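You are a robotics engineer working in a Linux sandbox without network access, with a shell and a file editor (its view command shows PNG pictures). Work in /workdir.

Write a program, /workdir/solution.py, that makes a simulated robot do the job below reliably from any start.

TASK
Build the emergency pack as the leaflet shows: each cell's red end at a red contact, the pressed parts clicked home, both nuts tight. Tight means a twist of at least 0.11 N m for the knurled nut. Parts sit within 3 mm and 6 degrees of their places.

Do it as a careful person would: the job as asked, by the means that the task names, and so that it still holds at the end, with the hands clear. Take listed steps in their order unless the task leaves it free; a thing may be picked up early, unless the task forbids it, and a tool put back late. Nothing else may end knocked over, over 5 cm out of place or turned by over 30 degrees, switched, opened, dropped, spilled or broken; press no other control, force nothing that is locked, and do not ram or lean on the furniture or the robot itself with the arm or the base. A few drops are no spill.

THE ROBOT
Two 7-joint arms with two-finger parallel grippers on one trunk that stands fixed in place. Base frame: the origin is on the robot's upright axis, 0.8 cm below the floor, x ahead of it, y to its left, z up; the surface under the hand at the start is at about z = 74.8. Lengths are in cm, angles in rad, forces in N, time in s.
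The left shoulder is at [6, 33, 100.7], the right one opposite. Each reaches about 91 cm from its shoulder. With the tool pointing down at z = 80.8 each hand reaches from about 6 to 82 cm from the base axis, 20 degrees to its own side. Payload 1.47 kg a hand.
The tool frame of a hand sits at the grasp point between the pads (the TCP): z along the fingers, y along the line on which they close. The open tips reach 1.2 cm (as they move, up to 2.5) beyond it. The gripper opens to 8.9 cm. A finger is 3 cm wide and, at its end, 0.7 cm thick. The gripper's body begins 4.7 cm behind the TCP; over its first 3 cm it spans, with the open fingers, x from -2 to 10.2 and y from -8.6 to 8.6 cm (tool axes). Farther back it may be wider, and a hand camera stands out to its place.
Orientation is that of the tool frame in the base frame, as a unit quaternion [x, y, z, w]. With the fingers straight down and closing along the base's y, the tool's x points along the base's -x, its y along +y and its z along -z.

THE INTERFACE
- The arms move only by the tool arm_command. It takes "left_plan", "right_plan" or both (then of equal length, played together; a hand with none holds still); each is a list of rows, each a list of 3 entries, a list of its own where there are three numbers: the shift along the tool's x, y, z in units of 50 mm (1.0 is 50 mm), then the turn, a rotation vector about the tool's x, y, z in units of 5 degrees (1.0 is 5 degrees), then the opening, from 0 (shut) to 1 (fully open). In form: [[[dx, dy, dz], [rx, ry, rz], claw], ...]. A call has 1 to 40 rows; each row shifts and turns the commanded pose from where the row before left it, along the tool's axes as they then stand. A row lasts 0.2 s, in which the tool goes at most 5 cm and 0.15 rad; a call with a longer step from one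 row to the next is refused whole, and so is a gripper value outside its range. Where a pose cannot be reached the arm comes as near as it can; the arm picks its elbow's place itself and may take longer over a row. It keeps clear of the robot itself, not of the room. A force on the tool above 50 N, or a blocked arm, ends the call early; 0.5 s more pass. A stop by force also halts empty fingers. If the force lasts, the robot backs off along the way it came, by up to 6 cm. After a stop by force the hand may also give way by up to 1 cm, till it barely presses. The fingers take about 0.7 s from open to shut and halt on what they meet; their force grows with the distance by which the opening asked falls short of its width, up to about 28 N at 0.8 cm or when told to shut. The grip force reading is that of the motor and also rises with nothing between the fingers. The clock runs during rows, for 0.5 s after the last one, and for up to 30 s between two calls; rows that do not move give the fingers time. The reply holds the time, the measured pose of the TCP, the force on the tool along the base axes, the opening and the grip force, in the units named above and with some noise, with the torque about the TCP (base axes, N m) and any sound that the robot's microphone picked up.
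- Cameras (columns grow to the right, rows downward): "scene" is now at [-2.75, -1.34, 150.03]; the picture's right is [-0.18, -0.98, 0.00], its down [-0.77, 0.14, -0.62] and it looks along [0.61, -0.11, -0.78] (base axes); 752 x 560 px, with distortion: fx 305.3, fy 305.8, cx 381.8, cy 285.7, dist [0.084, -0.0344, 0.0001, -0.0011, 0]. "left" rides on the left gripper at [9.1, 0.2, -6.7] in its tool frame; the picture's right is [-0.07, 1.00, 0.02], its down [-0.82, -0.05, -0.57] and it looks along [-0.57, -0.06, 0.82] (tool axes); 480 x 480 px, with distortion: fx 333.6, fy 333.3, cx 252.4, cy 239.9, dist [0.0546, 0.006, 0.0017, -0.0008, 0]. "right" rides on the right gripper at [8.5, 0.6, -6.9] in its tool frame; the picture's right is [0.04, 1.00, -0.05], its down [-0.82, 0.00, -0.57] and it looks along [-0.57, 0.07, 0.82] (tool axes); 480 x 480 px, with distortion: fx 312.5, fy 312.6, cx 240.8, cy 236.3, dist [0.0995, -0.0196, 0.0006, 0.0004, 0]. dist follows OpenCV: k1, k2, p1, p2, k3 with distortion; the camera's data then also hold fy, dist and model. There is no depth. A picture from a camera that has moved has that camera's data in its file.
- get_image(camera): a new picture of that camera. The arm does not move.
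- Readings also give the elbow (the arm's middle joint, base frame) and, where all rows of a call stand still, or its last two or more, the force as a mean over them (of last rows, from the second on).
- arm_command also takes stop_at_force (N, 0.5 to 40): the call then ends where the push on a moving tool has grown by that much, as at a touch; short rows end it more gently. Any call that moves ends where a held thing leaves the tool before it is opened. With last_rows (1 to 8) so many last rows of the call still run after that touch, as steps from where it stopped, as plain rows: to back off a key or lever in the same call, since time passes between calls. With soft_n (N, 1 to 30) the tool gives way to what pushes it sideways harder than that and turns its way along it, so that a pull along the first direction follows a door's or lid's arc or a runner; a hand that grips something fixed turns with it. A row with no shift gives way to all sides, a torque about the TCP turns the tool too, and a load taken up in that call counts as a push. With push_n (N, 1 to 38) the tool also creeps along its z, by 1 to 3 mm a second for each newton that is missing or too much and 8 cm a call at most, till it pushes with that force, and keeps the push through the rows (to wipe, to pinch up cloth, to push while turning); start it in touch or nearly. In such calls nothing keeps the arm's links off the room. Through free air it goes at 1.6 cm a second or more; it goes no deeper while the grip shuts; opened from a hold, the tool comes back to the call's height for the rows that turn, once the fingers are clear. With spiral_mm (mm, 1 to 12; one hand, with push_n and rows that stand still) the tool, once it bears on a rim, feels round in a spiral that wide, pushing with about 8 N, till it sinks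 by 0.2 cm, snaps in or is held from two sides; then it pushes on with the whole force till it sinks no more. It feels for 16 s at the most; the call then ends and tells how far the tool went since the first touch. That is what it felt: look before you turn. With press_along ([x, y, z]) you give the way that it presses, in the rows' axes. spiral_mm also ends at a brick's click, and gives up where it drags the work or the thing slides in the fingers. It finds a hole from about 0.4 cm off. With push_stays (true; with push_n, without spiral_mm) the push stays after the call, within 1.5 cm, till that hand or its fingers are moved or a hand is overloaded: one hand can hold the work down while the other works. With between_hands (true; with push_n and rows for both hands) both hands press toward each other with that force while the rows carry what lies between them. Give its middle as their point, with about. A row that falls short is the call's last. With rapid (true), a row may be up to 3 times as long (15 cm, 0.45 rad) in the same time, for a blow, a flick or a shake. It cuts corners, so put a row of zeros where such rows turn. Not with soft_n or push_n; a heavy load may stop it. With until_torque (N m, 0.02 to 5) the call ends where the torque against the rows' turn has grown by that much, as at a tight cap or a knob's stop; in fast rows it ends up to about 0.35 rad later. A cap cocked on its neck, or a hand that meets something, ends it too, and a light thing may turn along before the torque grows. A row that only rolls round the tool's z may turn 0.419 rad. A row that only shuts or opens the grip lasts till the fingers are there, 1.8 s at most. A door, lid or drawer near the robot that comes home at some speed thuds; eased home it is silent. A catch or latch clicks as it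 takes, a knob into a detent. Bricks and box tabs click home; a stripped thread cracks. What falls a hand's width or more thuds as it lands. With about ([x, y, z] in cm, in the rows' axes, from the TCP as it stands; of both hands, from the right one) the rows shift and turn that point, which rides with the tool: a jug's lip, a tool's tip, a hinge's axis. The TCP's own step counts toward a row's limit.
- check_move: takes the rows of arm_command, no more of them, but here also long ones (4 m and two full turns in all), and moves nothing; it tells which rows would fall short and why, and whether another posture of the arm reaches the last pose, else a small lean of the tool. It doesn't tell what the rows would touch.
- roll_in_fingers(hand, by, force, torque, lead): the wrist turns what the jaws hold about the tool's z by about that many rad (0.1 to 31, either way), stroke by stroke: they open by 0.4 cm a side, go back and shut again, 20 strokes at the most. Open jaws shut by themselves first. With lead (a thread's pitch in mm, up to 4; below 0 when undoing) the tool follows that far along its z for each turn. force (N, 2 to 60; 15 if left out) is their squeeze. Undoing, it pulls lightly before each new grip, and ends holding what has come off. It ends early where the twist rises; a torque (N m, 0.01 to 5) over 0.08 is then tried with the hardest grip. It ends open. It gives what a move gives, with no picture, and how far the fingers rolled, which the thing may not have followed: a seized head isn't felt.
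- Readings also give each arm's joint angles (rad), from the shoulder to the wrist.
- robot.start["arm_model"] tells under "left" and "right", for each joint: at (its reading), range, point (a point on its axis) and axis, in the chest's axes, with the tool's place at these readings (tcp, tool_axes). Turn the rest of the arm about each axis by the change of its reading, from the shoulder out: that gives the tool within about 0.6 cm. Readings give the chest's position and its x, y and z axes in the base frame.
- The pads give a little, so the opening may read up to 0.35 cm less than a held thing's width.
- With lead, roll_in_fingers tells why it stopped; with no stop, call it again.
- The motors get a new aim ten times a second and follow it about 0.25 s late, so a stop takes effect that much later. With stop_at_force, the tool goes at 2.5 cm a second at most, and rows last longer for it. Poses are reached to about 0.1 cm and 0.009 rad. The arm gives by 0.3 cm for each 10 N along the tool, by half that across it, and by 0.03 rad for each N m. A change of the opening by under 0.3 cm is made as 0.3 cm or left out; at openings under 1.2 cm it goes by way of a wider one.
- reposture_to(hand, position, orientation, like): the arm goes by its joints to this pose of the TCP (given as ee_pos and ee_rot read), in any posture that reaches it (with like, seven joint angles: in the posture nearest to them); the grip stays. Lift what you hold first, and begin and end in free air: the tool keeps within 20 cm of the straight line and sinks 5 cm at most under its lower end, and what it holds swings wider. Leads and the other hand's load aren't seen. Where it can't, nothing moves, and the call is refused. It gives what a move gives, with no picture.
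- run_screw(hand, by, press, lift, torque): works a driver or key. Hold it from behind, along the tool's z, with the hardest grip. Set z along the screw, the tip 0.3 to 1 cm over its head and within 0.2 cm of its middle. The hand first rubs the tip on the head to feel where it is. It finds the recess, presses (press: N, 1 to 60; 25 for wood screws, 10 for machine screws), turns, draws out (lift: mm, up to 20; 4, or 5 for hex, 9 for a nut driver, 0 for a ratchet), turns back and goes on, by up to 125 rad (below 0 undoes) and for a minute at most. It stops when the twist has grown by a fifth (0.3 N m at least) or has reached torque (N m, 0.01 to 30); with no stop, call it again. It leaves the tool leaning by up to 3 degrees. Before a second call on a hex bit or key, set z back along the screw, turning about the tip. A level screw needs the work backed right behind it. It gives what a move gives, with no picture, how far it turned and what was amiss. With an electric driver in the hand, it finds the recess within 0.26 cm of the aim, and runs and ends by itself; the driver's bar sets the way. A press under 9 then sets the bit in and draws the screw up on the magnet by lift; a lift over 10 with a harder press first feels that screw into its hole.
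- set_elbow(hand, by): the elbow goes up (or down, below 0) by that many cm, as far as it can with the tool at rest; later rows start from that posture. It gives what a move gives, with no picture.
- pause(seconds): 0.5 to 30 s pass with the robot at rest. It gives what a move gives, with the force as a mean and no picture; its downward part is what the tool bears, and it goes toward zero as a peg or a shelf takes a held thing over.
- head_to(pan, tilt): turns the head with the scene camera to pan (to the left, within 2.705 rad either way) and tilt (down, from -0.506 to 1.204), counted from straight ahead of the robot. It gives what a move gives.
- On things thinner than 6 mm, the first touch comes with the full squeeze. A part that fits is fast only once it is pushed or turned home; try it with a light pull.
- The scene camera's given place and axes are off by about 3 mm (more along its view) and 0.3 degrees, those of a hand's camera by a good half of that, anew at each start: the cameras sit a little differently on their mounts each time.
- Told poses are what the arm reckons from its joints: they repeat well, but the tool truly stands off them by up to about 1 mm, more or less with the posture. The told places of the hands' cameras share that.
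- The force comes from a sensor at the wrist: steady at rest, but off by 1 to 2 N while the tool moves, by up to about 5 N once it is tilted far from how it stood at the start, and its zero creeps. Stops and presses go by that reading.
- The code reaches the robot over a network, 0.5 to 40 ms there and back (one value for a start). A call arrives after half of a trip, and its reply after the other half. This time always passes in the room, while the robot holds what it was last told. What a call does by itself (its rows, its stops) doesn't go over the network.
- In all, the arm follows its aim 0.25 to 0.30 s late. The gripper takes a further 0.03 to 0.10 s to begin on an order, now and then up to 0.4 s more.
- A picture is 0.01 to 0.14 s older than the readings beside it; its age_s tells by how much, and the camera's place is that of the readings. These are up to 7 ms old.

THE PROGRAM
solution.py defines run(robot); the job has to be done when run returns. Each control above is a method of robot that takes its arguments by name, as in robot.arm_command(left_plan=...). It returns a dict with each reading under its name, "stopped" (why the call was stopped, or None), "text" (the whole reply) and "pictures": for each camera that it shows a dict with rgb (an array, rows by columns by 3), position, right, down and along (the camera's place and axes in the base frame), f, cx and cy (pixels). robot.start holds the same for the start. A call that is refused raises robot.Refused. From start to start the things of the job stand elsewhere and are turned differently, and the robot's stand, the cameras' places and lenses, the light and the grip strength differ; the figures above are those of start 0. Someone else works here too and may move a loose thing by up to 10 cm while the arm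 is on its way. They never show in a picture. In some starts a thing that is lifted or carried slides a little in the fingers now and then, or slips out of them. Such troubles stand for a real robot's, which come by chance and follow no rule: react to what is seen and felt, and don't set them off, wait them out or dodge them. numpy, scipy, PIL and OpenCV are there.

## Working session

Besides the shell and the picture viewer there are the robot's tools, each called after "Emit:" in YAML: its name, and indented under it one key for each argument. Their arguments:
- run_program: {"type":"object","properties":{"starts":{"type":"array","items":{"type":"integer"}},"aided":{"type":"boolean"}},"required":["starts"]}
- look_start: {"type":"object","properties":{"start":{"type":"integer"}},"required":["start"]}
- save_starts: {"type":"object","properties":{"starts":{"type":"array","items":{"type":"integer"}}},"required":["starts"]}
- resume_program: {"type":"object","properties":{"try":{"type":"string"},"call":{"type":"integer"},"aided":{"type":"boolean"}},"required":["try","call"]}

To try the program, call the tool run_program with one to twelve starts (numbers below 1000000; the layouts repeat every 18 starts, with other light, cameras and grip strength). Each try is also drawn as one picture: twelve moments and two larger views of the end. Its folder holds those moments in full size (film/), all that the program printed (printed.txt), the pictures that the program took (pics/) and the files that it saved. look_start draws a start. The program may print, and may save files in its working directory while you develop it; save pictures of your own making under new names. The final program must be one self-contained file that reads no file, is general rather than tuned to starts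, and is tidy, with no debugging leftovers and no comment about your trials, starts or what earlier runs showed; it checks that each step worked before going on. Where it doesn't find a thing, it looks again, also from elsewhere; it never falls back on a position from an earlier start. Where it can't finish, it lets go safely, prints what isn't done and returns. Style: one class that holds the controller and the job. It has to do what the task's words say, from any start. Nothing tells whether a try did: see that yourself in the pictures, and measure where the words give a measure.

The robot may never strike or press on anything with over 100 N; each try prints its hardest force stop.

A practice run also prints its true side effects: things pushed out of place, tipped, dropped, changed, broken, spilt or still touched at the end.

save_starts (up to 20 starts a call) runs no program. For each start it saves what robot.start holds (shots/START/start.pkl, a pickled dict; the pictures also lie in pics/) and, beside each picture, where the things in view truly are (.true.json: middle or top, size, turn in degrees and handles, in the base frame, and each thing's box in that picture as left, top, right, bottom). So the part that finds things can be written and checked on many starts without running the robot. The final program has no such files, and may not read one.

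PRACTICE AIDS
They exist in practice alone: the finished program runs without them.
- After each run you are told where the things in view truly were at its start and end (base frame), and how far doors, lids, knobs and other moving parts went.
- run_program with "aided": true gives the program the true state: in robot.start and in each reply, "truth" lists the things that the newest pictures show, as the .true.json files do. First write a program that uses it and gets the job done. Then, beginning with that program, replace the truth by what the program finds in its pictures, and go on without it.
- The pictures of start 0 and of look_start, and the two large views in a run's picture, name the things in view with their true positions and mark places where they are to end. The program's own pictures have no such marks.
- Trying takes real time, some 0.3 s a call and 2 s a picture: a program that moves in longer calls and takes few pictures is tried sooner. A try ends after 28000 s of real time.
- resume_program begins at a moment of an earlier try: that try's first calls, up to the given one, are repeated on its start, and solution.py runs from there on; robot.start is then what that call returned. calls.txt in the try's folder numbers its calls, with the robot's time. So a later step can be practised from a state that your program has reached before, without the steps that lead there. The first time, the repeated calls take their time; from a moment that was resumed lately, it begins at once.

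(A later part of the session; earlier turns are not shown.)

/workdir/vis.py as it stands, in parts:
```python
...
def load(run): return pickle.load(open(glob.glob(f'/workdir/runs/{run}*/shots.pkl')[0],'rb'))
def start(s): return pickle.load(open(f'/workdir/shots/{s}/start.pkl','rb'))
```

```bash
cd /workdir && cat dev/base0.py && cat dev/x0.py && cat tools_truth.py mont.py pr.sh
```

```text
import numpy as np, cv2, pickle, time
from scipy.spatial.transform import Rotation as Rot
DOWN=np.diag([-1.,1,-1])
def rz(a): return Rot.from_rotvec([0,0,a]).as_matrix()
def ry(a): return Rot.from_rotvec([0,a,0]).as_matrix()
def rx(a): return Rot.from_rotvec([a,0,0]).as_matrix()
def down(yaw=0,lean=0): return rz(yaw)@ry(-lean)@DOWN
rad=np.radians
class B:
    def __init__(s,robot):
        s.r=robot; s.last=robot.start; s.claw={h:min(1,robot.start[h+'_gripper_width']/8.88) for h in('left','right')}; s.n=0; s.shots=[]
    def pose(s,h): return np.array(s.last[h+'_ee_pos'],float),Rot.from_quat(s.last[h+'_ee_rot']).as_matrix()
    def rows(s,h,p,R,claw=None,step=4.5,turn=0.14,frm=None):
        p0,R0=frm or s.pose(h)
        if claw is None: claw=s.claw[h]
        rv=Rot.from_matrix(R0.T@R).as_rotvec(); d=np.asarray(p,float)-p0
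        n=int(max(1,np.ceil(np.linalg.norm(d)/step),np.ceil(np.linalg.norm(rv)/turn)))
        out=[];Rc=R0
        for i in range(n):
            out.append([(Rc.T@d/n/5).tolist(),(rv/n/rad(5)).tolist(),float(claw)]); Rc=Rc@Rot.from_rotvec(rv/n).as_matrix()
        return out
    def cmd(s,h,rows,**k):
        s.last=s.r.arm_command(**{h+'_plan':rows},**k); s.claw[h]=rows[-1][2]; return s.last
    def move(s,h,p,R=None,claw=None,step=4.5,**k):
        if R is None: R=s.pose(h)[1]
        rows=s.rows(h,p,R,claw,step)
        for i in range(0,len(rows),40):
            r=s.cmd(h,rows[i:i+40],**k)
            if r['stopped']: print('STOP',r['stopped']); break
        q,Q=s.pose(h)
        print('move',h,np.round(p,2),'err',np.round(q-p,2),np.round(np.degrees(Rot.from_matrix(Q@R.T).as_rotvec()),2),'t',r['t'])
        return r
    def grip(s,h,w,n=1):
        return s.cmd(h,[[[0,0,0],[0,0,0],float(np.clip(w/8.9,0,1))]]*n)
    def pic(s,c,name=None):
        r=s.r.get_image(camera=c); s.last={**s.last,**r}; p=r['pictures'][c]
        s.shots.append(dict(name=name,cam=c,pic=p,read={k:v for k,v in r.items() if k!='pictures'}))
        return p
    def save(s): pickle.dump(s.shots,open('shots.pkl','wb'))
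    def camtool(s,h):
        st=s.r.start; p=st['pictures'][h]; R=Rot.from_quat(st[h+'_ee_rot']).as_matrix()
        return R.T@(np.array(p['position'])-st[h+'_ee_pos']),R.T@np.array(p['along'])
    def look(s,h,P,dist,R,name=None):
        c,a=s.camtool(h); s.move(h,np.array(P)-R@(a*dist+c),R); return s.pic(h,name)
def rotvec(v):
    a=np.linalg.norm(v)
    if a<1e-12: return np.eye(3)
    x,y,z=np.asarray(v)/a; K=np.array([[0,-z,y],[z,0,-x],[-y,x,0]])
    return np.eye(3)+np.sin(a)*K+(1-np.cos(a))*K@K
def logrot(R): return cv2.Rodrigues(np.ascontiguousarray(R))[0].ravel()
class Kin:
    def __init__(s,st,h):
        m=st['arm_model'][h]; C=np.array(st['chest axes']).T; o=np.array(st['chest position'])
        s.q0=np.array(m['at']); s.rng=np.array(m['range']); s.P=np.array(m['point'])@C.T+o; A=np.array(m['axis'])@C.T; s.A=A/np.linalg.norm(A,axis=1)[:,None]
        s.tcp=C@m['tcp']+o; u,_,v=np.linalg.svd(C@np.array(m['tool_axes']).T); s.R=u@v; s.side=1 if h=='left' else -1
    def fk(s,q):
        R=np.eye(3);t=np.zeros(3);P=[];A=[]
        for p,a,d in zip(s.P,s.A,q-s.q0):
            P.append(R@p+t);A.append(R@a); Q=rotvec(a*d); t=t+R@(p-Q@p); R=R@Q
        return R@s.tcp+t,R@s.R,np.array(P),np.array(A)
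    def ik(s,p,R,j3=0.,seed=None):
        d=p-s.P[0]; az=np.arctan2(d[1],d[0])
        if seed is None:
            q=np.array([az*s.A[0,2],0.5,j3,1.8,0,1.3,0]); Rq=s.fk(q)
            q[6]=np.arctan2(np.cross(Rq[1][:,0],R[:,0])@Rq[3][6],Rq[1][:,0]@R[:,0])
        else: q=np.array(seed,float)
        fr=[0,1,3,4,5,6]
        for i in range(60):
            t,Q,P,A=s.fk(q); e=np.r_[p-t,30*logrot(R@Q.T)]; n=np.linalg.norm(e)
            if n<0.01: break
            J=np.c_[np.cross(A,t-P),30*A].T[:,fr]
            dq=np.linalg.solve(J.T@J+(0.5+n)*np.eye(6),J.T@e); q[fr]+=dq*min(1,0.5/np.abs(dq).max()); q[3]=min(q[3],2.72)
        q[6]=(q[6]+np.pi)%(2*np.pi)-np.pi
        return q,n
import sys; sys.path.insert(0,'/workdir'); sys.path.insert(0,'/workdir/dev')
from base0 import *
from meas import *
def along_x(s): return s[...,[2,0,1]]
def chassis():
    s=[cbox(35.7,7.85,-.6,0),cbox(32.2,4.6,0,.4),cbox(1.3,2.7,.4,.55,-12.8),cbox(1.3,1.9,.4,.55,12.8)]
    for a in (1,-1):
        s+=[cbox(2.5,1.2,0,.4,9.75*a,2.9*b) for b in (1,-1)]+[cbox(1.2,3,0,.4,16.7*a),rod(14.9*a,0,.5,.4,2.6),rod(14.9*a,0,.24,2.6,4.0)]
    s+=[cbox(.8,3.4,.4,.8,x) for x in (-9.8,-5)]+[cbox(.2,1.4,.4,2.4,x) for x in (-3.8,3,3.4,10.2)]
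    for x in (-2.8,2,4.4,9.2): s+=[cbox(.6,.3,.4,1.8,x,1.08*b) for b in (1,-1)]+[cbox(.6,1.86,.4,.8,x)]
    return s
SH=dict(chassis=chassis(),
 board=[cbox(5.8,3.4,0,0.16),cbox(1.87,2.15,0.16,1.6,-0.76,0.19),rod(-2.4,1.0,0.29,0.16,0.89)],
 fuse=[cbox(1,2,0,1.5)],cell=[along_x(rod(0,0.9,0.9,-3.25,3.1))],mains=[cbox(1.3,2.7,0,1.5)],lamp=[cbox(1.3,1.9,0,1.5)],
 hood=[cbox(23.2,4.6,0,2.95),rod(0,0,.23,2.95,3.7)],button=[rod(0,0,.78,0,1.2)],cover=[cbox(4.38,4.58,0,2.38),rod(1,0,.33,2.38,2.385)],nut=[rod(0,0,.63,0,1),rod(0,0,1.12,1,2.22)])
M={k:build(v) for k,v in SH.items()}
NAME=dict(chassis='pack chassis',board='charger board',fuse='plug-in fuse',cell='battery cell',mains='mains terminal',lamp='lamp terminal',hood='long hood',button='test button',cover='end cover',nut='knurled nut')
D=frame(R=DOWN)
STILL=[[0,0,0],[0,0,0]]
class X(B):
    def __init__(s,robot,st=7):
        super().__init__(robot); d=start(st); s.K={h:Kin(d,h) for h in('left','right')}; s.x={}; s.mount={}
        for h in('left','right'):
            V=view(d['pictures'][h],d,h); ex=[view(x['pic'],x['read'],h) for x in pickle.load(open(f'/workdir/runs/007_start{st}/shots.pkl','rb')) if x['cam']==h] if st<12 else []
            s.mount[h]=unify([V]+ex); s.x[h]=camfit([V]+ex[2:3],FP)[0]
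    def T(s,h): return frame(*s.pose(h))
    def tell(s,h,what):
        r=s.last; print(f"[{what}] t={r['t']} p={r[h+'_ee_pos']} z={np.degrees(s.pose(h)[1][:2,2]).round(1)} F={r[h+'_wrist_force']} M={r[h+'_moment']} w={r[h+'_gripper_width']} g={r[h+'_finger_force']} |",' / '.join(l for l in r['text'].split('\n') if not l.startswith(('left_','right_','chest','head pan','t:','left joints','right joints'))))
    def go(s,h,T):
        q,n=s.K[h].ik(T[:3,3],T[:3,:3])
        try: s.last=s.r.reposture_to(hand=h,position=T[:3,3].tolist(),orientation=Rot.from_matrix(T[:3,:3]).as_quat().tolist(),like=q.tolist())
        except s.r.Refused as e: print('refused',h,desc(T),q,n,e); raise
        if s.last['stopped']: print(s.last['stopped'])
    def to(s,h,T,w=None,step=4.5,still=2,fine=False,**k):
        c=s.claw[h] if w is None else min(1,w/8.9)
        s.cmd(h,s.rows(h,T[:3,3],T[:3,:3],c,step)+[STILL+[c]]*still,**k)
        if s.last['stopped']: s.tell(h,'stop')
        elif fine: s.to(h,T)
    def up(s,h,z=90):
        T=s.T(h); T[2,3]=max(z,T[2,3]); s.to(h,T,still=0)
    def over(s,h,T,z=90,w=None):
        s.up(h,z); U=T.copy(); U[2,3]=max(z,T[2,3]); s.go(h,U); s.to(h,T,w,still=3)
    def see(s,h,name):
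        rd=dict(s.last); p=s.pic(h,name); tr=s.last.get('truth'); s.shots[-1]['read']=dict(rd,pictures=None,truth=tr)
        V=view(p,rd,h); V.tool=V.T0@inv(s.mount[h]); apply(V,s.x[h]); V.truth=tr; s.save(); return V
    def true(s,V,k,near):
        ts=[t for t in V.truth if t['name']==NAME[k]]
        if not ts: print('   no truth for',k); return None
        t=min(ts,key=lambda t:np.hypot(*(np.array(t['centre'][:2])-near[:2]))); print('   truth',{a:b for a,b in t.items() if a not in('box','size')})
        return shift(*t['centre'][:2],t['foot_top_z'][0])@turn('z',t['yaw'])
    def find(s,h,k,near,yaw,z=8):
        Vs=[]
        for dy in (-3,3):
            T=shift(near[0],near[1],74.8+z+2)@turn('z',yaw)@D@shift(0,dy,0)
            s.over(h,T,w=8.9) if not Vs else s.to(h,T,still=3)
            Vs.append(s.see(h,'find '+k))
        T=s.true(Vs[0],k,np.array(near))
        if k=='chassis': T=s.C0
        T=fit(lambda p:SH[k],[],T,Vs,reaches=(5,4,3,2,2),loud=True)[1]; print('   fit',k,desc(T)); return T
    def pick(s,h,G,w):
        s.over(h,shift(z=4)@G,z=G[2,3]+6,w=w+2); s.to(h,G,step=2,fine=True); s.tell(h,'at'); s.grip(h,0); s.tell(h,'shut'); s.to(h,shift(z=6)@G,step=2,still=3); s.tell(h,'lift'); return s.see(h,'held')
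    def dz(s,h,d,**k): return s.cmd(h,[[[0,0,d/5],[0,0,0],s.claw[h]]]+[STILL+[s.claw[h]]]*2,**k)
    def ramp(s,h,top,step=.15):
        for i in range(20):
            r=s.dz(h,step); s.tell(h,'ramp')
            if 'heard' in r['text'] or r[h+'_wrist_force'][2]>top: break
    def put(s,h,k,S,G,w,push=30,off=(0,0),hi=1.8,leave=True):
        U=S@G; print('== put',k,'tool target',desc(U))
        s.over(h,shift(z=hi+1.2)@U); V=s.see(h,'over '+k); s.true(V,k,S[:3,3])
        P=fit(lambda p:SH[k],[],V.tool@inv(G),[V],reaches=(6,4,3,2,2),loud=True)[1]; print('   in hand error',desc(inv(V.tool@inv(G))@P))
        for o in ([off] if any(off) else [])+[(0,0)]:
            U=S@shift(*o)@G; s.to(h,shift(z=hi)@U,fine=True); s.tell(h,f'above {o}')
            s.to(h,shift(z=-.3)@U,step=0.12,still=0,stop_at_force=3); print('   rel',desc(inv(S)@s.T(h)@inv(G))); s.true(s.see(h,'touch '+k),k,S[:3,3])
        if push: s.ramp(h,push); print('   rel',desc(inv(S)@s.T(h)@inv(G))); s.true(s.see(h,'pushed '+k),k,S[:3,3])
        if leave: s.leave(h,k,w,S)
    def leave(s,h,k,w,S):
        s.grip(h,w+1.0); s.tell(h,'open'); s.to(h,shift(z=7)@s.T(h),step=2,still=3); s.tell(h,'away'); s.true(s.see(h,'done '+k),k,S[:3,3])
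    C0=shift(60.6,-2,75.4)@turn('z',-88)
def gr(x,y,tip,w,yaw=0): return shift(x,y,tip+tipdepth(w))@turn('z',yaw)@D
def flat(T,z): T=T.copy(); T[2,3]=z; return T
import json,sys
def things(s):
    out=[]
    for c in ('scene','left','right'):
        for t in json.load(open(f'/workdir/shots/{s}/pics/000_{c}.true.json'))['things']:
            if not any(t['name']==o['name'] and t['centre']==o['centre'] for o in out): out.append(t)
    return out
if __name__=='__main__':
  for s in range(18):
    print('--',s)
    for t in sorted(things(s),key=lambda t:t['name']):
        print('  ',t['name'][:8].ljust(8),t['centre'],t['size'] if s<2 else '',t['yaw'],t['tilt'],t['foot_top_z'],{k:v for k,v in t.items() if k not in ('name','centre','size','yaw','tilt','foot_top_z','box')} or '')
import sys,pickle,cv2,numpy as np
def mont(ims,cols,path,scale=1):
    h=max(i.shape[0] for i in ims); w=max(i.shape[1] for i in ims)
    ims=[cv2.copyMakeBorder(i,0,h-i.shape[0],0,w-i.shape[1],0) for i in ims]
    while len(ims)%cols: ims.append(np.zeros_like(ims[0]))
    m=np.vstack([np.hstack(ims[i:i+cols]) for i in range(0,len(ims),cols)])
    if scale!=1: m=cv2.resize(m,None,fx=scale,fy=scale,interpolation=cv2.INTER_CUBIC if scale>1 else cv2.INTER_AREA)
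    cv2.imwrite(path,m)
if __name__=='__main__':
    import glob
    S=pickle.load(open(glob.glob(f'/workdir/runs/{sys.argv[1]}*/shots.pkl')[0],'rb'))
    idx=eval(sys.argv[2]); cols=int(sys.argv[3]); sc=float(sys.argv[4])
    ims=[]
    for i in idx:
        im=S[i]['pic']['rgb'][:,:,::-1]
        if S[i]['cam']!='scene': im=im[::-1,::-1]
        im=im.copy(); cv2.putText(im,f"{i} {S[i]['name']}",(5,470),0,0.5,(0,255,255),1); ims.append(im)
    mont(ims,cols,'/workdir/v/'+(sys.argv[5] if len(sys.argv)>5 else 'a')+'.png',sc)
sed -E "s/\{'name': '[a-z -]*', //; s/'//g; s/stopped in row [0-9]+ \((left|right) hand\): //; s/; the commanded pose.*//; s/the force on the tool changed by as much as was asked/touch/; s/ M=\[[^]]*\]//; s/ t=[0-9.]*//; s/, /,/g" $1/printed.txt | grep -v -E "^\[(at|lift|away|open|above)|^\[\("
```

View /workdir/start0/pics/000_scene.png

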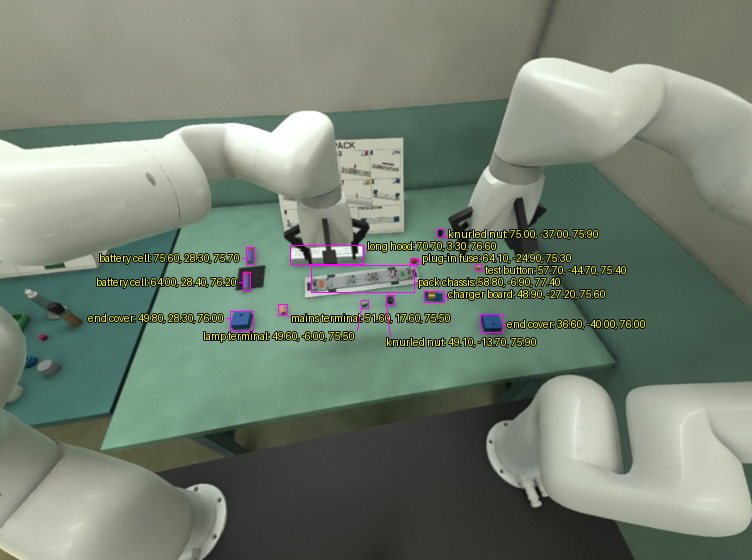

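```bash
cd /workdir && python3 -c "
import pickle
S=pickle.load(open('runs/007_start3/shots.pkl','rb'))
print([(i,x['name'],x['cam']) for i,x in enumerate(S)])
d=pickle.load(open('shots/3/start.pkl','rb'))
print(d.keys()); print(d['arm_model']); print(d['pictures']['left'].keys())
"; cat dev/e5.py; cat vis.py | head -120; ls v | head -50
```

```text
[(0, 's-30_48', 'right'), (1, 's-30_62', 'right'), (2, 's-30_66', 'right'), (3, 's38_48', 'left'), (4, 's38_62', 'left'), (5, 's38_66', 'left'), (6, 's3_48', 'left'), (7, 's3_62', 'left'), (8, 's3_66', 'left')]
dict_keys(['stopped', 'text', 't', 'left_ee_pos', 'left_ee_rot', 'left_wrist_force', 'left_moment', 'left_gripper_width', 'left_finger_force', 'left_joint angles', 'left_elbow', 'right_ee_pos', 'right_ee_rot', 'right_wrist_force', 'right_moment', 'right_gripper_width', 'right_finger_force', 'right_joint angles', 'right_elbow', 'chest position', 'chest axes', 'head pan, tilt', 'pictures', 'arm_model'])
{'left': {'at': [0.81716, -0.18047, -0.33632, 2.14518, -0.0651, 1.16763, -2.63108], 'range': [[-3.05433, 3.05433], [-2.02458, 2.05949], [-3.05433, 3.05433], [-0.05236, 3.15905], [-3.05433, 3.05433], [-1.65806, 3.10669], [-3.05433, 3.05433]], 'point': [[6.0, 33.0, 0.0], [6.0, 33.0, 0.0], [2.4, 36.83, 28.82], [7.0, 34.46, 29.71], [37.37, 18.0, 23.39], [37.37, 18.0, 23.39], [44.0, 14.29, 13.69]], 'axis': [[0.0, 0.0, -1.0], [0.7292, 0.6843, 0.0], [0.1228, -0.1309, -0.9838], [0.4662, 0.8827, -0.0592], [-0.8022, 0.45, 0.3924], [0.4895, 0.872, 0.0006], [-0.0003, -0.0005, 1.0]], 'slides': [False, False, False, False, False, False, False], 'tcp': [44.0, 14.29, -1.29], 'tool_axes': [[-1.0, 0.001, -0.0003], [0.001, 1.0, 0.0005], [0.0003, 0.0005, -1.0]]}, 'right': {'at': [1.16169, -0.3159, -0.67422, 2.19144, -0.20892, 1.20777, -2.55411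], 'range': [[-3.05433, 3.05433], [-2.02458, 2.05949], [-3.05433, 3.05433], [-0.05236, 3.15905], [-3.05433, 3.05433], [-1.65806, 3.10669], [-3.05433, 3.05433]], 'point': [[6.0, -33.0, 0.0], [6.0, -33.0, 0.0], [2.38, -41.35, 27.85], [6.94, -39.08, 29.12], [36.72, -21.18, 24.04], [36.72, -21.18, 24.04], [43.04, -16.97, 14.34]], 'axis': [[0.0, 0.0, 1.0], [-0.9175, 0.3978, 0.0], [-0.1236, -0.2851, 0.9505], [-0.4807, 0.8552, 0.194], [0.7781, 0.518, -0.3554], [-0.5542, 0.8324, 0.0], [-0.0002, -0.0001, -1.0]], 'slides': [False, False, False, False, False, False, False], 'tcp': [43.04, -16.97, -0.64], 'tool_axes': [[-1.0, 0.0002, 0.0002], [0.0002, 1.0, -0.0001], [-0.0002, -0.0001, -1.0]]}}
dict_keys(['position', 'right', 'down', 'along', 'f', 'cx', 'cy', 'fy', 'dist', 'model', 'age_s', 'rgb'])
def run(robot):
    b=B(robot); K={h:Kin(robot.start,h) for h in('left','right')}
    def go(h,p,R,j3=0):
        q,n=K[h].ik(np.array(p,float),R,j3)
        try: b.last=robot.reposture_to(hand=h,position=list(map(float,p)),orientation=Rot.from_matrix(R).as_quat().tolist(),like=q.tolist())
        except robot.Refused as e: print('refused',h,p,e)
        if b.last['stopped']: print(b.last['stopped'])
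    def look(h,P,d,R,n):
        c,a=b.camtool(h); p=np.array(P)-R@(a*d+c)+R[:,0]*-1.5
        b.cmd(h,b.rows(h,b.pose(h)[0]*[1,1,0]+[0,0,92],b.pose(h)[1])); go(h,[p[0],p[1],92],R); b.cmd(h,b.rows(h,p,R)+[[[0,0,0],[0,0,0],1]]*3)
        b.pic(h,n); b.shots[-1]['read']=dict(b.last,pictures=None)
    go('right',[50,-30,100],down(rad(-60))); go('left',[50,38,100],down(rad(60)))
    C=np.array([62.2,-4.4,76.3]); ax=rz(rad(-95))[:,0]
    top=ry(rad(-33))@down(rad(175))
    for u in (-12,-5,1): look('left',C+ax*u,19,top,f'ch{u}')
    for u,y in ((-12,85),(-4,85),(-11,-95),(-3,-95),(-9,175)): look('left',C+ax*u,20,down(rad(y)),f'ch{u}')
    for R in (top,down(rad(46)),down(rad(136)),down(rad(226)),down(rad(300))): look('left',[46.9,16.3,75.2],16,R,'board')
    for R in (top,down(rad(38)),down(rad(128)),down(rad(218))): look('left',[54.4,24.7,75.5],17,R,'cell')
    look('left',[69.7,1.2,77.5],26,top,'hood');look('left',[69.7,1.2,77.5],22,down(rad(-92)),'hood');look('left',[69.7,8,77.5],22,down(rad(88)),'hood');look('left',[69.7,5,77.5],24,down(rad(10)),'hood')
    b.move('left',b.pose('left')[0]+[-5,5,5]); go('left',[50,38,100],down(rad(60)))
    for u in (12,5,-1): look('right',C+ax*u,19,top,f'ch{u}')
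    for u,y in ((11,85),(3,85),(12,-95),(4,-95),(9,175)): look('right',C+ax*u,20,down(rad(y)),f'ch{u}')
    for R in (top,down(rad(-95)),down(rad(85)),down(rad(175))): look('right',[48.4,-21.6,76.5],17,R,'cover')
    b.save()
import numpy as np, cv2, pickle, glob
from types import SimpleNamespace as NS
from scipy.spatial.transform import Rotation as Rot
from mont import mont
rad=np.radians
def rotation(v): return cv2.Rodrigues(np.asarray(v,float))[0]
def frame(p=(0,0,0),R=None):
    T=np.eye(4); T[:3,3]=p
    if R is not None: T[:3,:3]=R
    return T
def turn(ax,deg): return frame(R=rotation(np.eye(3)['xyz'.index(ax)]*rad(deg)))
def shift(x=0,y=0,z=0): return frame((x,y,z))
def carry(T,P): return np.asarray(P,float)@T[:3,:3].T+T[:3,3]
inv=np.linalg.inv
def box(x0,x1,y0,y1,z0,z1):
    xy=[(x0,y0),(x1,y0),(x1,y1),(x0,y1)]
    return np.array([[(x,y,z) for x,y in xy] for z in (z0,z1)],float)
def rod(x,y,r,z0,z1,r1=None,n=32):
    a=np.arange(n)*2*np.pi/n
    return np.array([np.c_[x+q*np.cos(a),y+q*np.sin(a),0*a+z] for q,z in ((r,z0),(r1 or r,z1))])
def build(solids,gap=0.2):
    planes=[];first=[];rows=[]
    for k,(lo,hi) in enumerate(solids):
        n=len(lo); mid=(lo.mean(0)+hi.mean(0))/2; nx=np.roll(lo,-1,0)
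        cap=np.cross(lo[1]-lo[0],lo[2]-lo[1])
        N=np.r_[np.cross(nx-lo,hi-lo),[cap,cap]]; N/=np.linalg.norm(N,axis=1)[:,None]
        on=np.r_[lo,[lo[0],hi[0]]]; N*=np.sign(((on-mid)*N).sum(1))[:,None]
        first.append(sum(map(len,planes))); planes.append(np.c_[N,-(N*on).sum(1)])
        for i in range(n):
            j=(i+1)%n
            for a,b,f,g,sharp in ((lo[i],lo[j],i,n,1),(hi[i],hi[j],i,n+1,1),(lo[j],hi[j],i,j,n<8)):
                L=np.linalg.norm(b-a); m=max(1,int(L/gap))
                for t in (np.arange(m)+.5)/m: rows.append(np.r_[a+t*(b-a),(b-a)/m,N[f],N[g],sharp,k])
    r=np.array(rows)
    return NS(solids=solids,planes=np.concatenate(planes),first=first,P=r[:,:3],D=r[:,3:6],A=r[:,6:9],B=r[:,9:12],sharp=r[:,12]>0,own=r[:,13].astype(int))
def hidden(m,P,eye,grow=-0.005):
    a=P@m.planes[:,:3].T+m.planes[:,3]-grow; b=m.planes[:,:3]@eye+m.planes[:,3]-grow
    t=a/(a-b+1e-12)
    enter=np.maximum.reduceat(np.where(a>0,np.where(b>0,2,t),0),m.first,axis=1)
    leave=np.minimum.reduceat(np.where((a<=0)&(b>0),t,1),m.first,axis=1)
    return (enter<leave).any(1)
def tipdepth(w): return 2.5-5.5+np.sqrt(5.5**2-((w-1.9)/2)**2)
def view(p,read=None,h=None):
    u,_,v=np.linalg.svd(np.array([p['right'],p['down'],p['along']],float).T)
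    V=NS(rgb=p['rgb'],img=cv2.GaussianBlur(p['rgb'].astype(np.float32),(0,0),0.6),T=frame(p['position'],u@v),f=np.array([p['f'],p['fy']]),c=np.array([p['cx'],p['cy']]),dist=np.array(p['dist'],float),hand=h)
    V.T0=V.T.copy()
    if read and h+'_ee_pos' in read: V.tool=frame(read[h+'_ee_pos'],Rot.from_quat(read[h+'_ee_rot']).as_matrix()); V.w=read[h+'_gripper_width']
    return V
def project(V,P):
    q=(np.asarray(P,float)-V.T[:3,3])@V.T[:3,:3]; n=np.clip(q[...,:2]/np.maximum(q[...,2:],0.1),-1.2,1.2); x,y=n[...,0],n[...,1]; r=x*x+y*y
    k1,k2,p1,p2,k3=V.dist; s=1+r*(k1+r*(k2+r*k3))
    return np.stack([x*s+2*p1*x*y+p2*(r+2*x*x),y*s+p1*(r+2*y*y)+2*p2*x*y],-1)*V.f+V.c
def ray(V,uv):
    K=np.array([[V.f[0],0,V.c[0]],[0,V.f[1],V.c[1]],[0,0,1]])
    n=cv2.undistortPoints(np.asarray(uv,float).reshape(-1,1,2),K,V.dist).reshape(-1,2); return np.c_[n,np.ones(len(n))]@V.T[:3,:3].T
def at(V,uv,z):
    r=ray(V,uv); return V.T[:3,3]+r*((z-V.T[2,3])/r[:,2:])
def sample(img,uv):
    uv=uv.astype(np.float32); return cv2.remap(img,uv[...,0],uv[...,1],cv2.INTER_LINEAR,borderMode=cv2.BORDER_REPLICATE)
def visible(m,T,V):
    eye=carry(inv(T),V.T[:3,3]); d=eye-m.P; a=(d*m.A).sum(1)>0; b=(d*m.B).sum(1)>0
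    i=np.flatnonzero((a!=b)|(a&m.sharp)); i=i[~hidden(m,m.P[i],eye)]
    uv=project(V,carry(T,m.P[i])); return i[((uv>4)&(uv<475)).all(1)]
def search(V,P,D,reach):
    uv=project(V,P); t=project(V,P+D/2)-project(V,P-D/2); L=np.linalg.norm(t,axis=1)+1e-9; n=t[:,::-1]*[1,-1]/L[:,None]
    s=np.arange(-reach-1,reach+1.1,0.5); g=uv[:,None]+s[:,None]*n[:,None]
    pr=sum(sample(V.img,g+k*t[:,None]/3) for k in (-1,0,1))/3
    e=np.linalg.norm(pr[:,2:]-pr[:,:-2],axis=2); lo,c,hi=e[:,:-2],e[:,1:-1],e[:,2:]; s=s[2:-2]
    sc=np.where((c>=lo)&(c>hi),np.sqrt(c)/(1+(s/reach*1.2)**2),0); k=sc.argmax(1); i=np.arange(len(P))
    off=s[k]+0.25*(hi-lo)[i,k]/np.maximum((2*c-lo-hi)[i,k],1e-3)*(sc[i,k]>0); st=c[i,k]*(sc[i,k]>0)
    G=np.stack([((project(V,P+d*0.01)-uv)*n).sum(1)/0.01 for d in np.eye(3)],1)
    return NS(uv=uv,n=n,off=off,st=st,L=L,G=G,w=np.minimum(L,6)/6*np.clip((st-2)/6,0,1))
def overlay(V,items,sc=3,crop=None):
    im=cv2.resize((255*(V.rgb[:,:,::-1]/255)**0.75).astype(np.uint8),None,fx=sc,fy=sc,interpolation=cv2.INTER_CUBIC)
    for m,T in items:
        i=visible(m,T,V)
        for u in project(V,carry(T,m.P[i])): cv2.circle(im,tuple(np.round(((u+.5)*sc-.5)*16).astype(int)),12,(0,255,255),-1,cv2.LINE_AA,4)
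    return im
def load(run): return pickle.load(open(glob.glob(f'/workdir/runs/{run}*/shots.pkl')[0],'rb'))
def start(s): return pickle.load(open(f'/workdir/shots/{s}/start.pkl','rb'))
a.png
b.png
col.pkl
m0.jpg
m1.jpg
m2.jpg
```

```bash
cd /workdir && (python3 t1.py "[3,4,5]" > /tmp/a.txt 2>&1 & python3 t1.py "[7,8,10]" > /tmp/b.txt 2>&1; wait; cat /tmp/a.txt /tmp/b.txt); python3 mont.py 007_start3 "[5,8,2,4,7,1]" 3 1
```

```text
3 27s chass 0.63/0.59/0.0 | dz 0.20 | leafl 0.89/0.86/0.0 !!d=[-2.24  0.03  0.31] yaw0 tilt0/0 | tray 0.80/0.76/0.0 [70.1 46.7 74.1] | hood 0.76/0.55/0.8 | cover 0.83/0.66/0.9 | cover 0.85/0.71/0.9 | board 0.89/0.90/0.0 | cell 0.73/0.65/0.0 | cell 0.71/0.75/0.0 | mains 0.66/0.60/0.7 !!d=[-0.04  0.31  0.28] yaw0 tilt0/0 | fuse 0.69/0.49/0.0 !!d=[-0.02  0.12  0.7 ] yaw-90 tilt90/90 | butto 0.63/0.52/0.0 | lamp  0.80/0.74/0.7 | nut 0.93/0.88/0.9 | nut 0.94/0.87/0.8
4 27s chass 0.71/0.76/0.0 | dz 0.23 | leafl 0.81/0.72/0.0 !!d=[-2.18 -0.38  0.39] yaw0 tilt0/0 | tray 0.71/0.69/0.0 [68.6 32.6 73.9] | hood 0.90/0.80/0.8 | cover 0.93/0.87/0.9 !!d=[-0.15 -0.35  0.09] yaw-0 tilt0/0 | cover 0.94/0.90/0.9 | board 0.73/0.67/0.0 !!d=[-0.19 -0.29 -0.15] yaw-1 tilt0/5 | cell 0.83/0.79/0.0 | cell 0.60/0.65/0.0 | mains 0.88/0.87/1.0 | fuse 0.79/0.85/-0.5 | butto 0.96/0.93/0.0 | lamp  0.77/0.77/0.5 | nut 0.70/0.57/0.6 | nut 0.68/0.62/0.1
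5 24s chass 0.61/0.65/0.0 | dz 0.09 | leafl 0.92/0.90/0.0 !!d=[-2.13  0.17  0.18] yaw-0 tilt0/0 | tray 0.67/0.55/0.0 [71.3 29.4 75. ] | hood 0.80/0.68/0.8 | cover 0.99/0.98/0.9 | cover 0.89/0.77/0.9 | board 0.75/0.65/0.0 | cell 0.79/0.80/0.0 !!d=[-0.22 -0.23 -0.19] yaw0 tilt0/0 | cell 0.57/0.45/0.0 | mains 0.96/0.94/1.0 | fuse 0.96/0.92/0.0 | butto 0.96/0.92/0.0 | lamp  0.93/0.91/0.9 | nut 0.94/0.91/0.9 | nut 0.91/0.83/0.8
7 28s chass 0.67/0.59/0.0 | dz 0.13 | leafl 0.93/0.86/0.0 !!d=[-2.02 -0.36  0.22] yaw0 tilt0/0 | tray 0.73/0.67/0.0 [64.6 32.6 75. ] | hood 0.64/0.46/0.5 !!d=[-0.07 -0.31  0.24] yaw-1 tilt0/0 | cover 0.84/0.68/0.9 | cover 0.91/0.82/0.9 | board 0.81/0.85/0.0 | cell 0.83/0.82/0.0 | cell 0.65/0.58/0.0 | mains 0.86/0.75/0.9 | fuse 0.82/0.72/0.0 !!d=[0.24 0.08 0.13] yaw178 tilt90/90 | butto 0.80/0.74/0.0 | lamp  0.89/0.90/0.7 | nut 0.81/0.69/0.9 | nut 0.75/0.62/0.9
8 24s chass 0.79/0.76/0.0 | dz 0.15 | leafl 0.99/0.97/0.0 !!d=[-1.98  0.27  0.09] yaw1 tilt0/0 | tray 0.78/0.77/0.0 [71.6 31.6 73.7] | hood 0.83/0.71/0.9 | cover 0.89/0.77/0.9 | cover 0.92/0.84/0.9 | board 0.85/0.83/0.0 | cell 0.82/0.85/0.0 | cell 0.79/0.81/0.0 | mains 0.91/0.83/0.9 | fuse 0.89/0.87/0.0 | butto 0.93/0.87/0.0 | lamp  0.72/0.69/0.5 | nut 0.87/0.81/0.9 | nut 0.81/0.72/0.9
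10 27s chass 0.68/0.73/0.0 | dz 0.15 | leafl 0.86/0.82/0.0 !!d=[-2.02 -0.3   0.31] yaw-0 tilt0/0 | tray 0.64/0.43/0.0 [65.9 39.7 74. ] | hood 0.81/0.70/0.9 | cover 0.86/0.73/0.9 | cover 0.84/0.69/0.9 | board 0.74/0.76/0.0 | cell 0.73/0.90/0.0 | cell 0.52/0.53/0.0 | mains 0.77/0.75/0.0 !!d=[ 0.31 -0.22  0.06] yaw-1 tilt0/0 | fuse 0.83/0.75/0.0 | butto 0.81/0.71/0.0 !!d=[ 0.23 -0.34  0.15] yaw0 tilt0/0 | lamp  0.90/0.84/0.6 | nut 0.92/0.88/0.9 | nut 0.88/0.78/0.9
```

View /workdir/v/a.png

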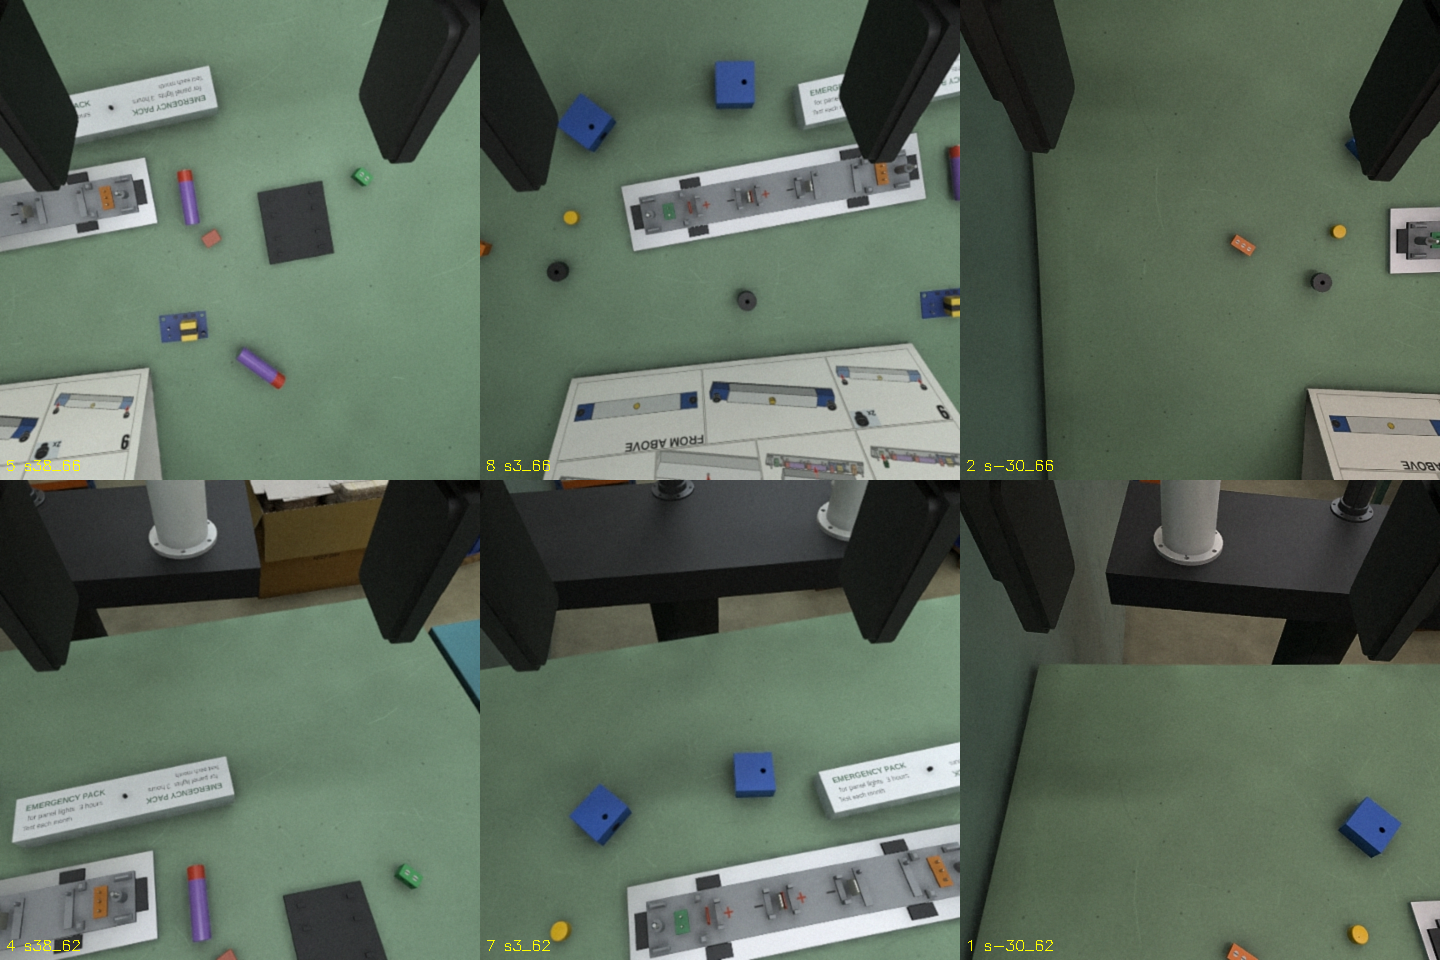

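```bash
cd /workdir && grep -h "commanded pose" runs/01*/printed.txt | sed 's/.*|//' | sed -E 's/[0-9.]+/N/g' | sort | uniq -c | sort -rn | head -5; bash pr.sh runs/010_start7 | cut -c1-150 | sed -n 1,48p; cat runs/013_start25/printed.txt | cut -c1-330 | tail -12; cat dev/e9.py | tail -20
```

```text
     19  stopped in row N (right hand): the force on the tool changed by as much as was asked; the commanded pose now lies on the row's line, as far along as the tool got
      7  stopped in row N (left hand): the force on the tool changed by as much as was asked; the commanded pose now lies on the row's line, as far along as the tool got
      1  the right tool went since the first touch: [-N, -N, -N] / heard: snap / stopped in row N (right hand): it sank and bears again, or is held from two sides; the commanded pose is now the measured one
   truth centre: [60.6,-2.0,77.4],yaw: -88.0,tilt: 0,foot_top_z: [75.4,79.4]}
   fit chassis [60.64 -2.02 75.46] yaw -87.56
   truth centre: [73.2,-29.6,75.6],yaw: 33.0,tilt: 0,foot_top_z: [74.8,76.5]}
   fit board [ 73.23 -29.53  74.78] yaw 32.96
[shut] p=[72.78,-29.58,77.78] F=[0.2,0.3,0.3] w=2.21 g=27.5 | 
== put board tool target [60.5   5.79 79.18] yaw -87.56
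   truth centre: [60.2,5.4,79.3],yaw: -87.0,tilt: 0,foot_top_z: [78.4,80.1]}
   in hand error [ 0.02 -0.02  0.01] yaw 0.11
[stop] p=[60.56,5.63,79.29] F=[0.3,0.3,0.5] w=2.21 g=27.4 | touch
   rel [0.15 0.05 0.11] yaw -0.01
   truth centre: [60.3,5.3,77.2],yaw: -87.0,tilt: 0,foot_top_z: [76.3,78.0]}
[stop] p=[60.49,5.77,79.3] F=[0.1,0.2,0.5] w=2.21 g=27.6 | touch
   rel [ 0.01 -0.02  0.12] yaw -0.01
   truth centre: [60.3,5.4,77.2],yaw: -87.0,tilt: 0,foot_top_z: [76.3,78.0]}
[ramp] p=[60.5,5.78,79.29] F=[0.1,0.0,2.6] w=2.21 g=28.1 | 
[ramp] p=[60.49,5.77,79.29] F=[0.4,-0.2,5.0] w=2.21 g=27.7 | 
[ramp] p=[60.52,5.79,79.29] F=[-1.5,-1.3,6.8] w=2.21 g=27.4 | 
[ramp] p=[60.53,5.79,79.29] F=[-1.6,-1.9,9.2] w=2.21 g=28.0 | 
[ramp] p=[60.54,5.79,79.29] F=[-2.5,-2.4,10.6] w=2.21 g=28.6 | 
[ramp] p=[60.54,5.8,79.28] F=[-3.8,-3.6,13.5] w=2.21 g=27.9 | 
[ramp] p=[60.59,5.81,79.27] F=[-4.8,-4.1,15.1] w=2.21 g=28.0 | 
[ramp] p=[60.59,5.81,79.27] F=[-6.5,-5.2,18.2] w=2.21 g=27.8 | 
[ramp] p=[60.59,5.81,79.27] F=[-7.2,-5.8,19.6] w=2.21 g=27.9 | 
[ramp] p=[60.59,5.82,79.26] F=[-8.8,-6.8,22.5] w=2.21 g=27.5 | 
[ramp] p=[60.59,5.82,79.26] F=[-9.6,-7.6,24.1] w=2.21 g=27.7 | 
[ramp] p=[60.6,5.82,79.26] F=[-11.2,-8.8,26.9] w=2.21 g=28.1 | 
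[ramp] p=[60.6,5.82,79.25] F=[-12.2,-9.4,28.4] w=2.21 g=28.3 | 
[ramp] p=[60.54,5.78,79.14] F=[-14.0,-10.7,30.0] w=2.21 g=27.2 | heard: snap
   rel [-0.01  0.03 -0.04] yaw -0.01
   truth centre: [60.3,5.4,77.0],yaw: -88.0,tilt: 0,foot_top_z: [76.2,77.9]}
   truth centre: [60.3,5.4,77.0],yaw: -88.0,tilt: 0,foot_top_z: [76.2,77.9]}
   truth centre: [42.2,-31.0,75.3],yaw: -62.0,tilt: 90,foot_top_z: [74.8,75.8]}
[[ 2.85934653e-17  8.84274888e-01  4.66966725e-01  4.18224443e+01]
 [-5.41462206e-17  4.66966725e-01 -8.84274888e-01 -3.03389008e+01]
 [-1.00000000e+00  0.00000000e+00  6.12323400e-17  7.52531252e+01]
 [ 0.00000000e+00  0.00000000e+00  0.00000000e+00  1.00000000e+00]]
[shut] p=[42.83,-32.23,77.65] F=[0.2,0.1,0.1] w=1.99 g=27.7 | 
set down [[ 4.69471563e-01 -8.29653021e-17  8.82947593e-01  5.29689867e+01]
 [-2.00703921e-16 -1.00000000e+00  3.43031772e-18 -2.70000000e+01]
 [ 8.82947593e-01 -1.86523472e-16 -4.69471563e-01  7.77099021e+01]
 [ 0.00000000e+00  0.00000000e+00  0.00000000e+00  1.00000000e+00]]
   truth centre: [54.8,-27.0,77.7],yaw: -179.0,tilt: 18,foot_top_z: [76.8,78.6]}
[stop] p=[52.95,-27.01,77.72] F=[0.2,0.1,0.7] w=1.99 g=27.5 | touch
   truth centre: [54.7,-27.0,75.7],yaw: -180.0,tilt: 18,foot_top_z: [74.8,76.5]}
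   truth centre: [54.3,-27.0,75.6],yaw: 180.0,tilt: 0,foot_top_z: [74.8,76.3]}
   truth centre: [54.3,-27.0,75.6],yaw: 180.0,tilt: 0,foot_top_z: [74.8,76.3]}
   fit fuse [ 54.29 -27.01  74.75] yaw 179.63
   truth centre: [60.3,5.4,77.0],yaw: -88.0,tilt: 0,foot_top_z: [76.2,77.9]}
[roll] t=336.0 p=[61.3, -16.88, 80.67] z=[0.2 1.1] F=[0.4, -0.2, -0.3] M=[0.03, 0.06, 0.0] w=3.28 g=0.1 | fingers rolled: 17.104 / strokes: 6
{'stopped': None, 't': 336.0, 'head pan, tilt': [0.023, 0.925], 'fingers rolled': 17.104, 'strokes': 6, 'pictures': {}}
   truth {'name': 'knurled nut', 'centre': [61.2, -16.9, 78.4], 'yaw': 155.0, 'tilt': 0, 'foot_top_z': [77.3, 79.5]}
[roll] t=395.7 p=[61.3, -16.81, 80.53] z=[0.4 1. ] F=[0.5, -0.2, -0.8] M=[0.03, 0.08, 0.01] w=3.28 g=0.2 | fingers rolled: 15.708 / strokes: 6
{'stopped': None, 't': 395.7, 'head pan, tilt': [0.023, 0.925], 'fingers rolled': 15.708, 'strokes': 6, 'pictures': {}}
   truth {'name': 'knurled nut', 'centre': [61.3, -16.8, 78.2], 'yaw': -24.0, 'tilt': 0, 'foot_top_z': [77.1, 79.3]}
[roll] t=428.8 p=[61.29, -16.77, 80.52] z=[0.3 1.5] F=[0.3, -0.1, -0.5] M=[0.02, 0.04, 0.0] w=3.36 g=0.1 | fingers rolled: 4.974 / strokes: 4 / stopped: the twist at the wrist rose to the torque asked for
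{'stopped': 'the twist at the wrist rose to the torque asked for', 't': 428.8, 'head pan, tilt': [0.023, 0.925], 'fingers rolled': 4.974, 'strokes': 4, 'pictures': {}}
   truth {'name': 'knurled nut', 'centre': [61.3, -16.9, 78.2], 'yaw': 38.0, 'tilt': 0, 'foot_top_z': [77.1, 79.3]}
[open] t=429.8 p=[61.29, -16.77, 80.52] z=[0.3 1.5] F=[0.2, 0.0, -0.5] M=[0.0, 0.03, 0.0] w=3.96 g=0.2 | 
[away] t=431.7 p=[61.25, -16.78, 87.48] z=[0.3 1.5] F=[0.5, -0.1, -0.6] M=[0.02, 0.08, 0.0] w=3.96 g=0.2 | 
   truth {'name': 'knurled nut', 'centre': [61.3, -16.9, 78.2], 'yaw': 38.0, 'tilt': 0, 'foot_top_z': [77.1, 79.3]}
def run(robot):
    b=X(robot,25) if 'left_ee_pos' in robot.start else None
    if b is None:
        robot.start.update(robot.pause(seconds=.5)); b=X(robot,25)
    R,L='right','left'; Z=73.6; b.C0=flat(b.C0,Z+.6)
    CR=flat(b.find(R,'cover',(61.1,-15.8),92,z=10),Z+1.1)@shift(-13.9,0,-.5)
    P=flat(b.find(R,'nut',(71.4,-9.6),182,z=7),Z); P=shift(*P[:3,3])@turn('z',-88); G=gr(0,0,.9,2.25,180)
    b.pick(R,P@G,2.25); b.put(R,'nut',CR@shift(14.9,0,2.9),G,2.25,hi=2,off=(.25,0),push=0,leave=False)
    for i in range(4):
        b.last=robot.roll_in_fingers(hand=R,by=25,force=30,torque=.16,lead=1.0); b.tell(R,'roll'); print({k:v for k,v in b.last.items() if not k.startswith(('left','right_','text','truth','chest'))}); st=b.last['stopped']; b.true(b.see(R,'roll'),'nut',np.array([61,-17]))
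        if st: break
    b.leave(R,'nut',3,CR)
```

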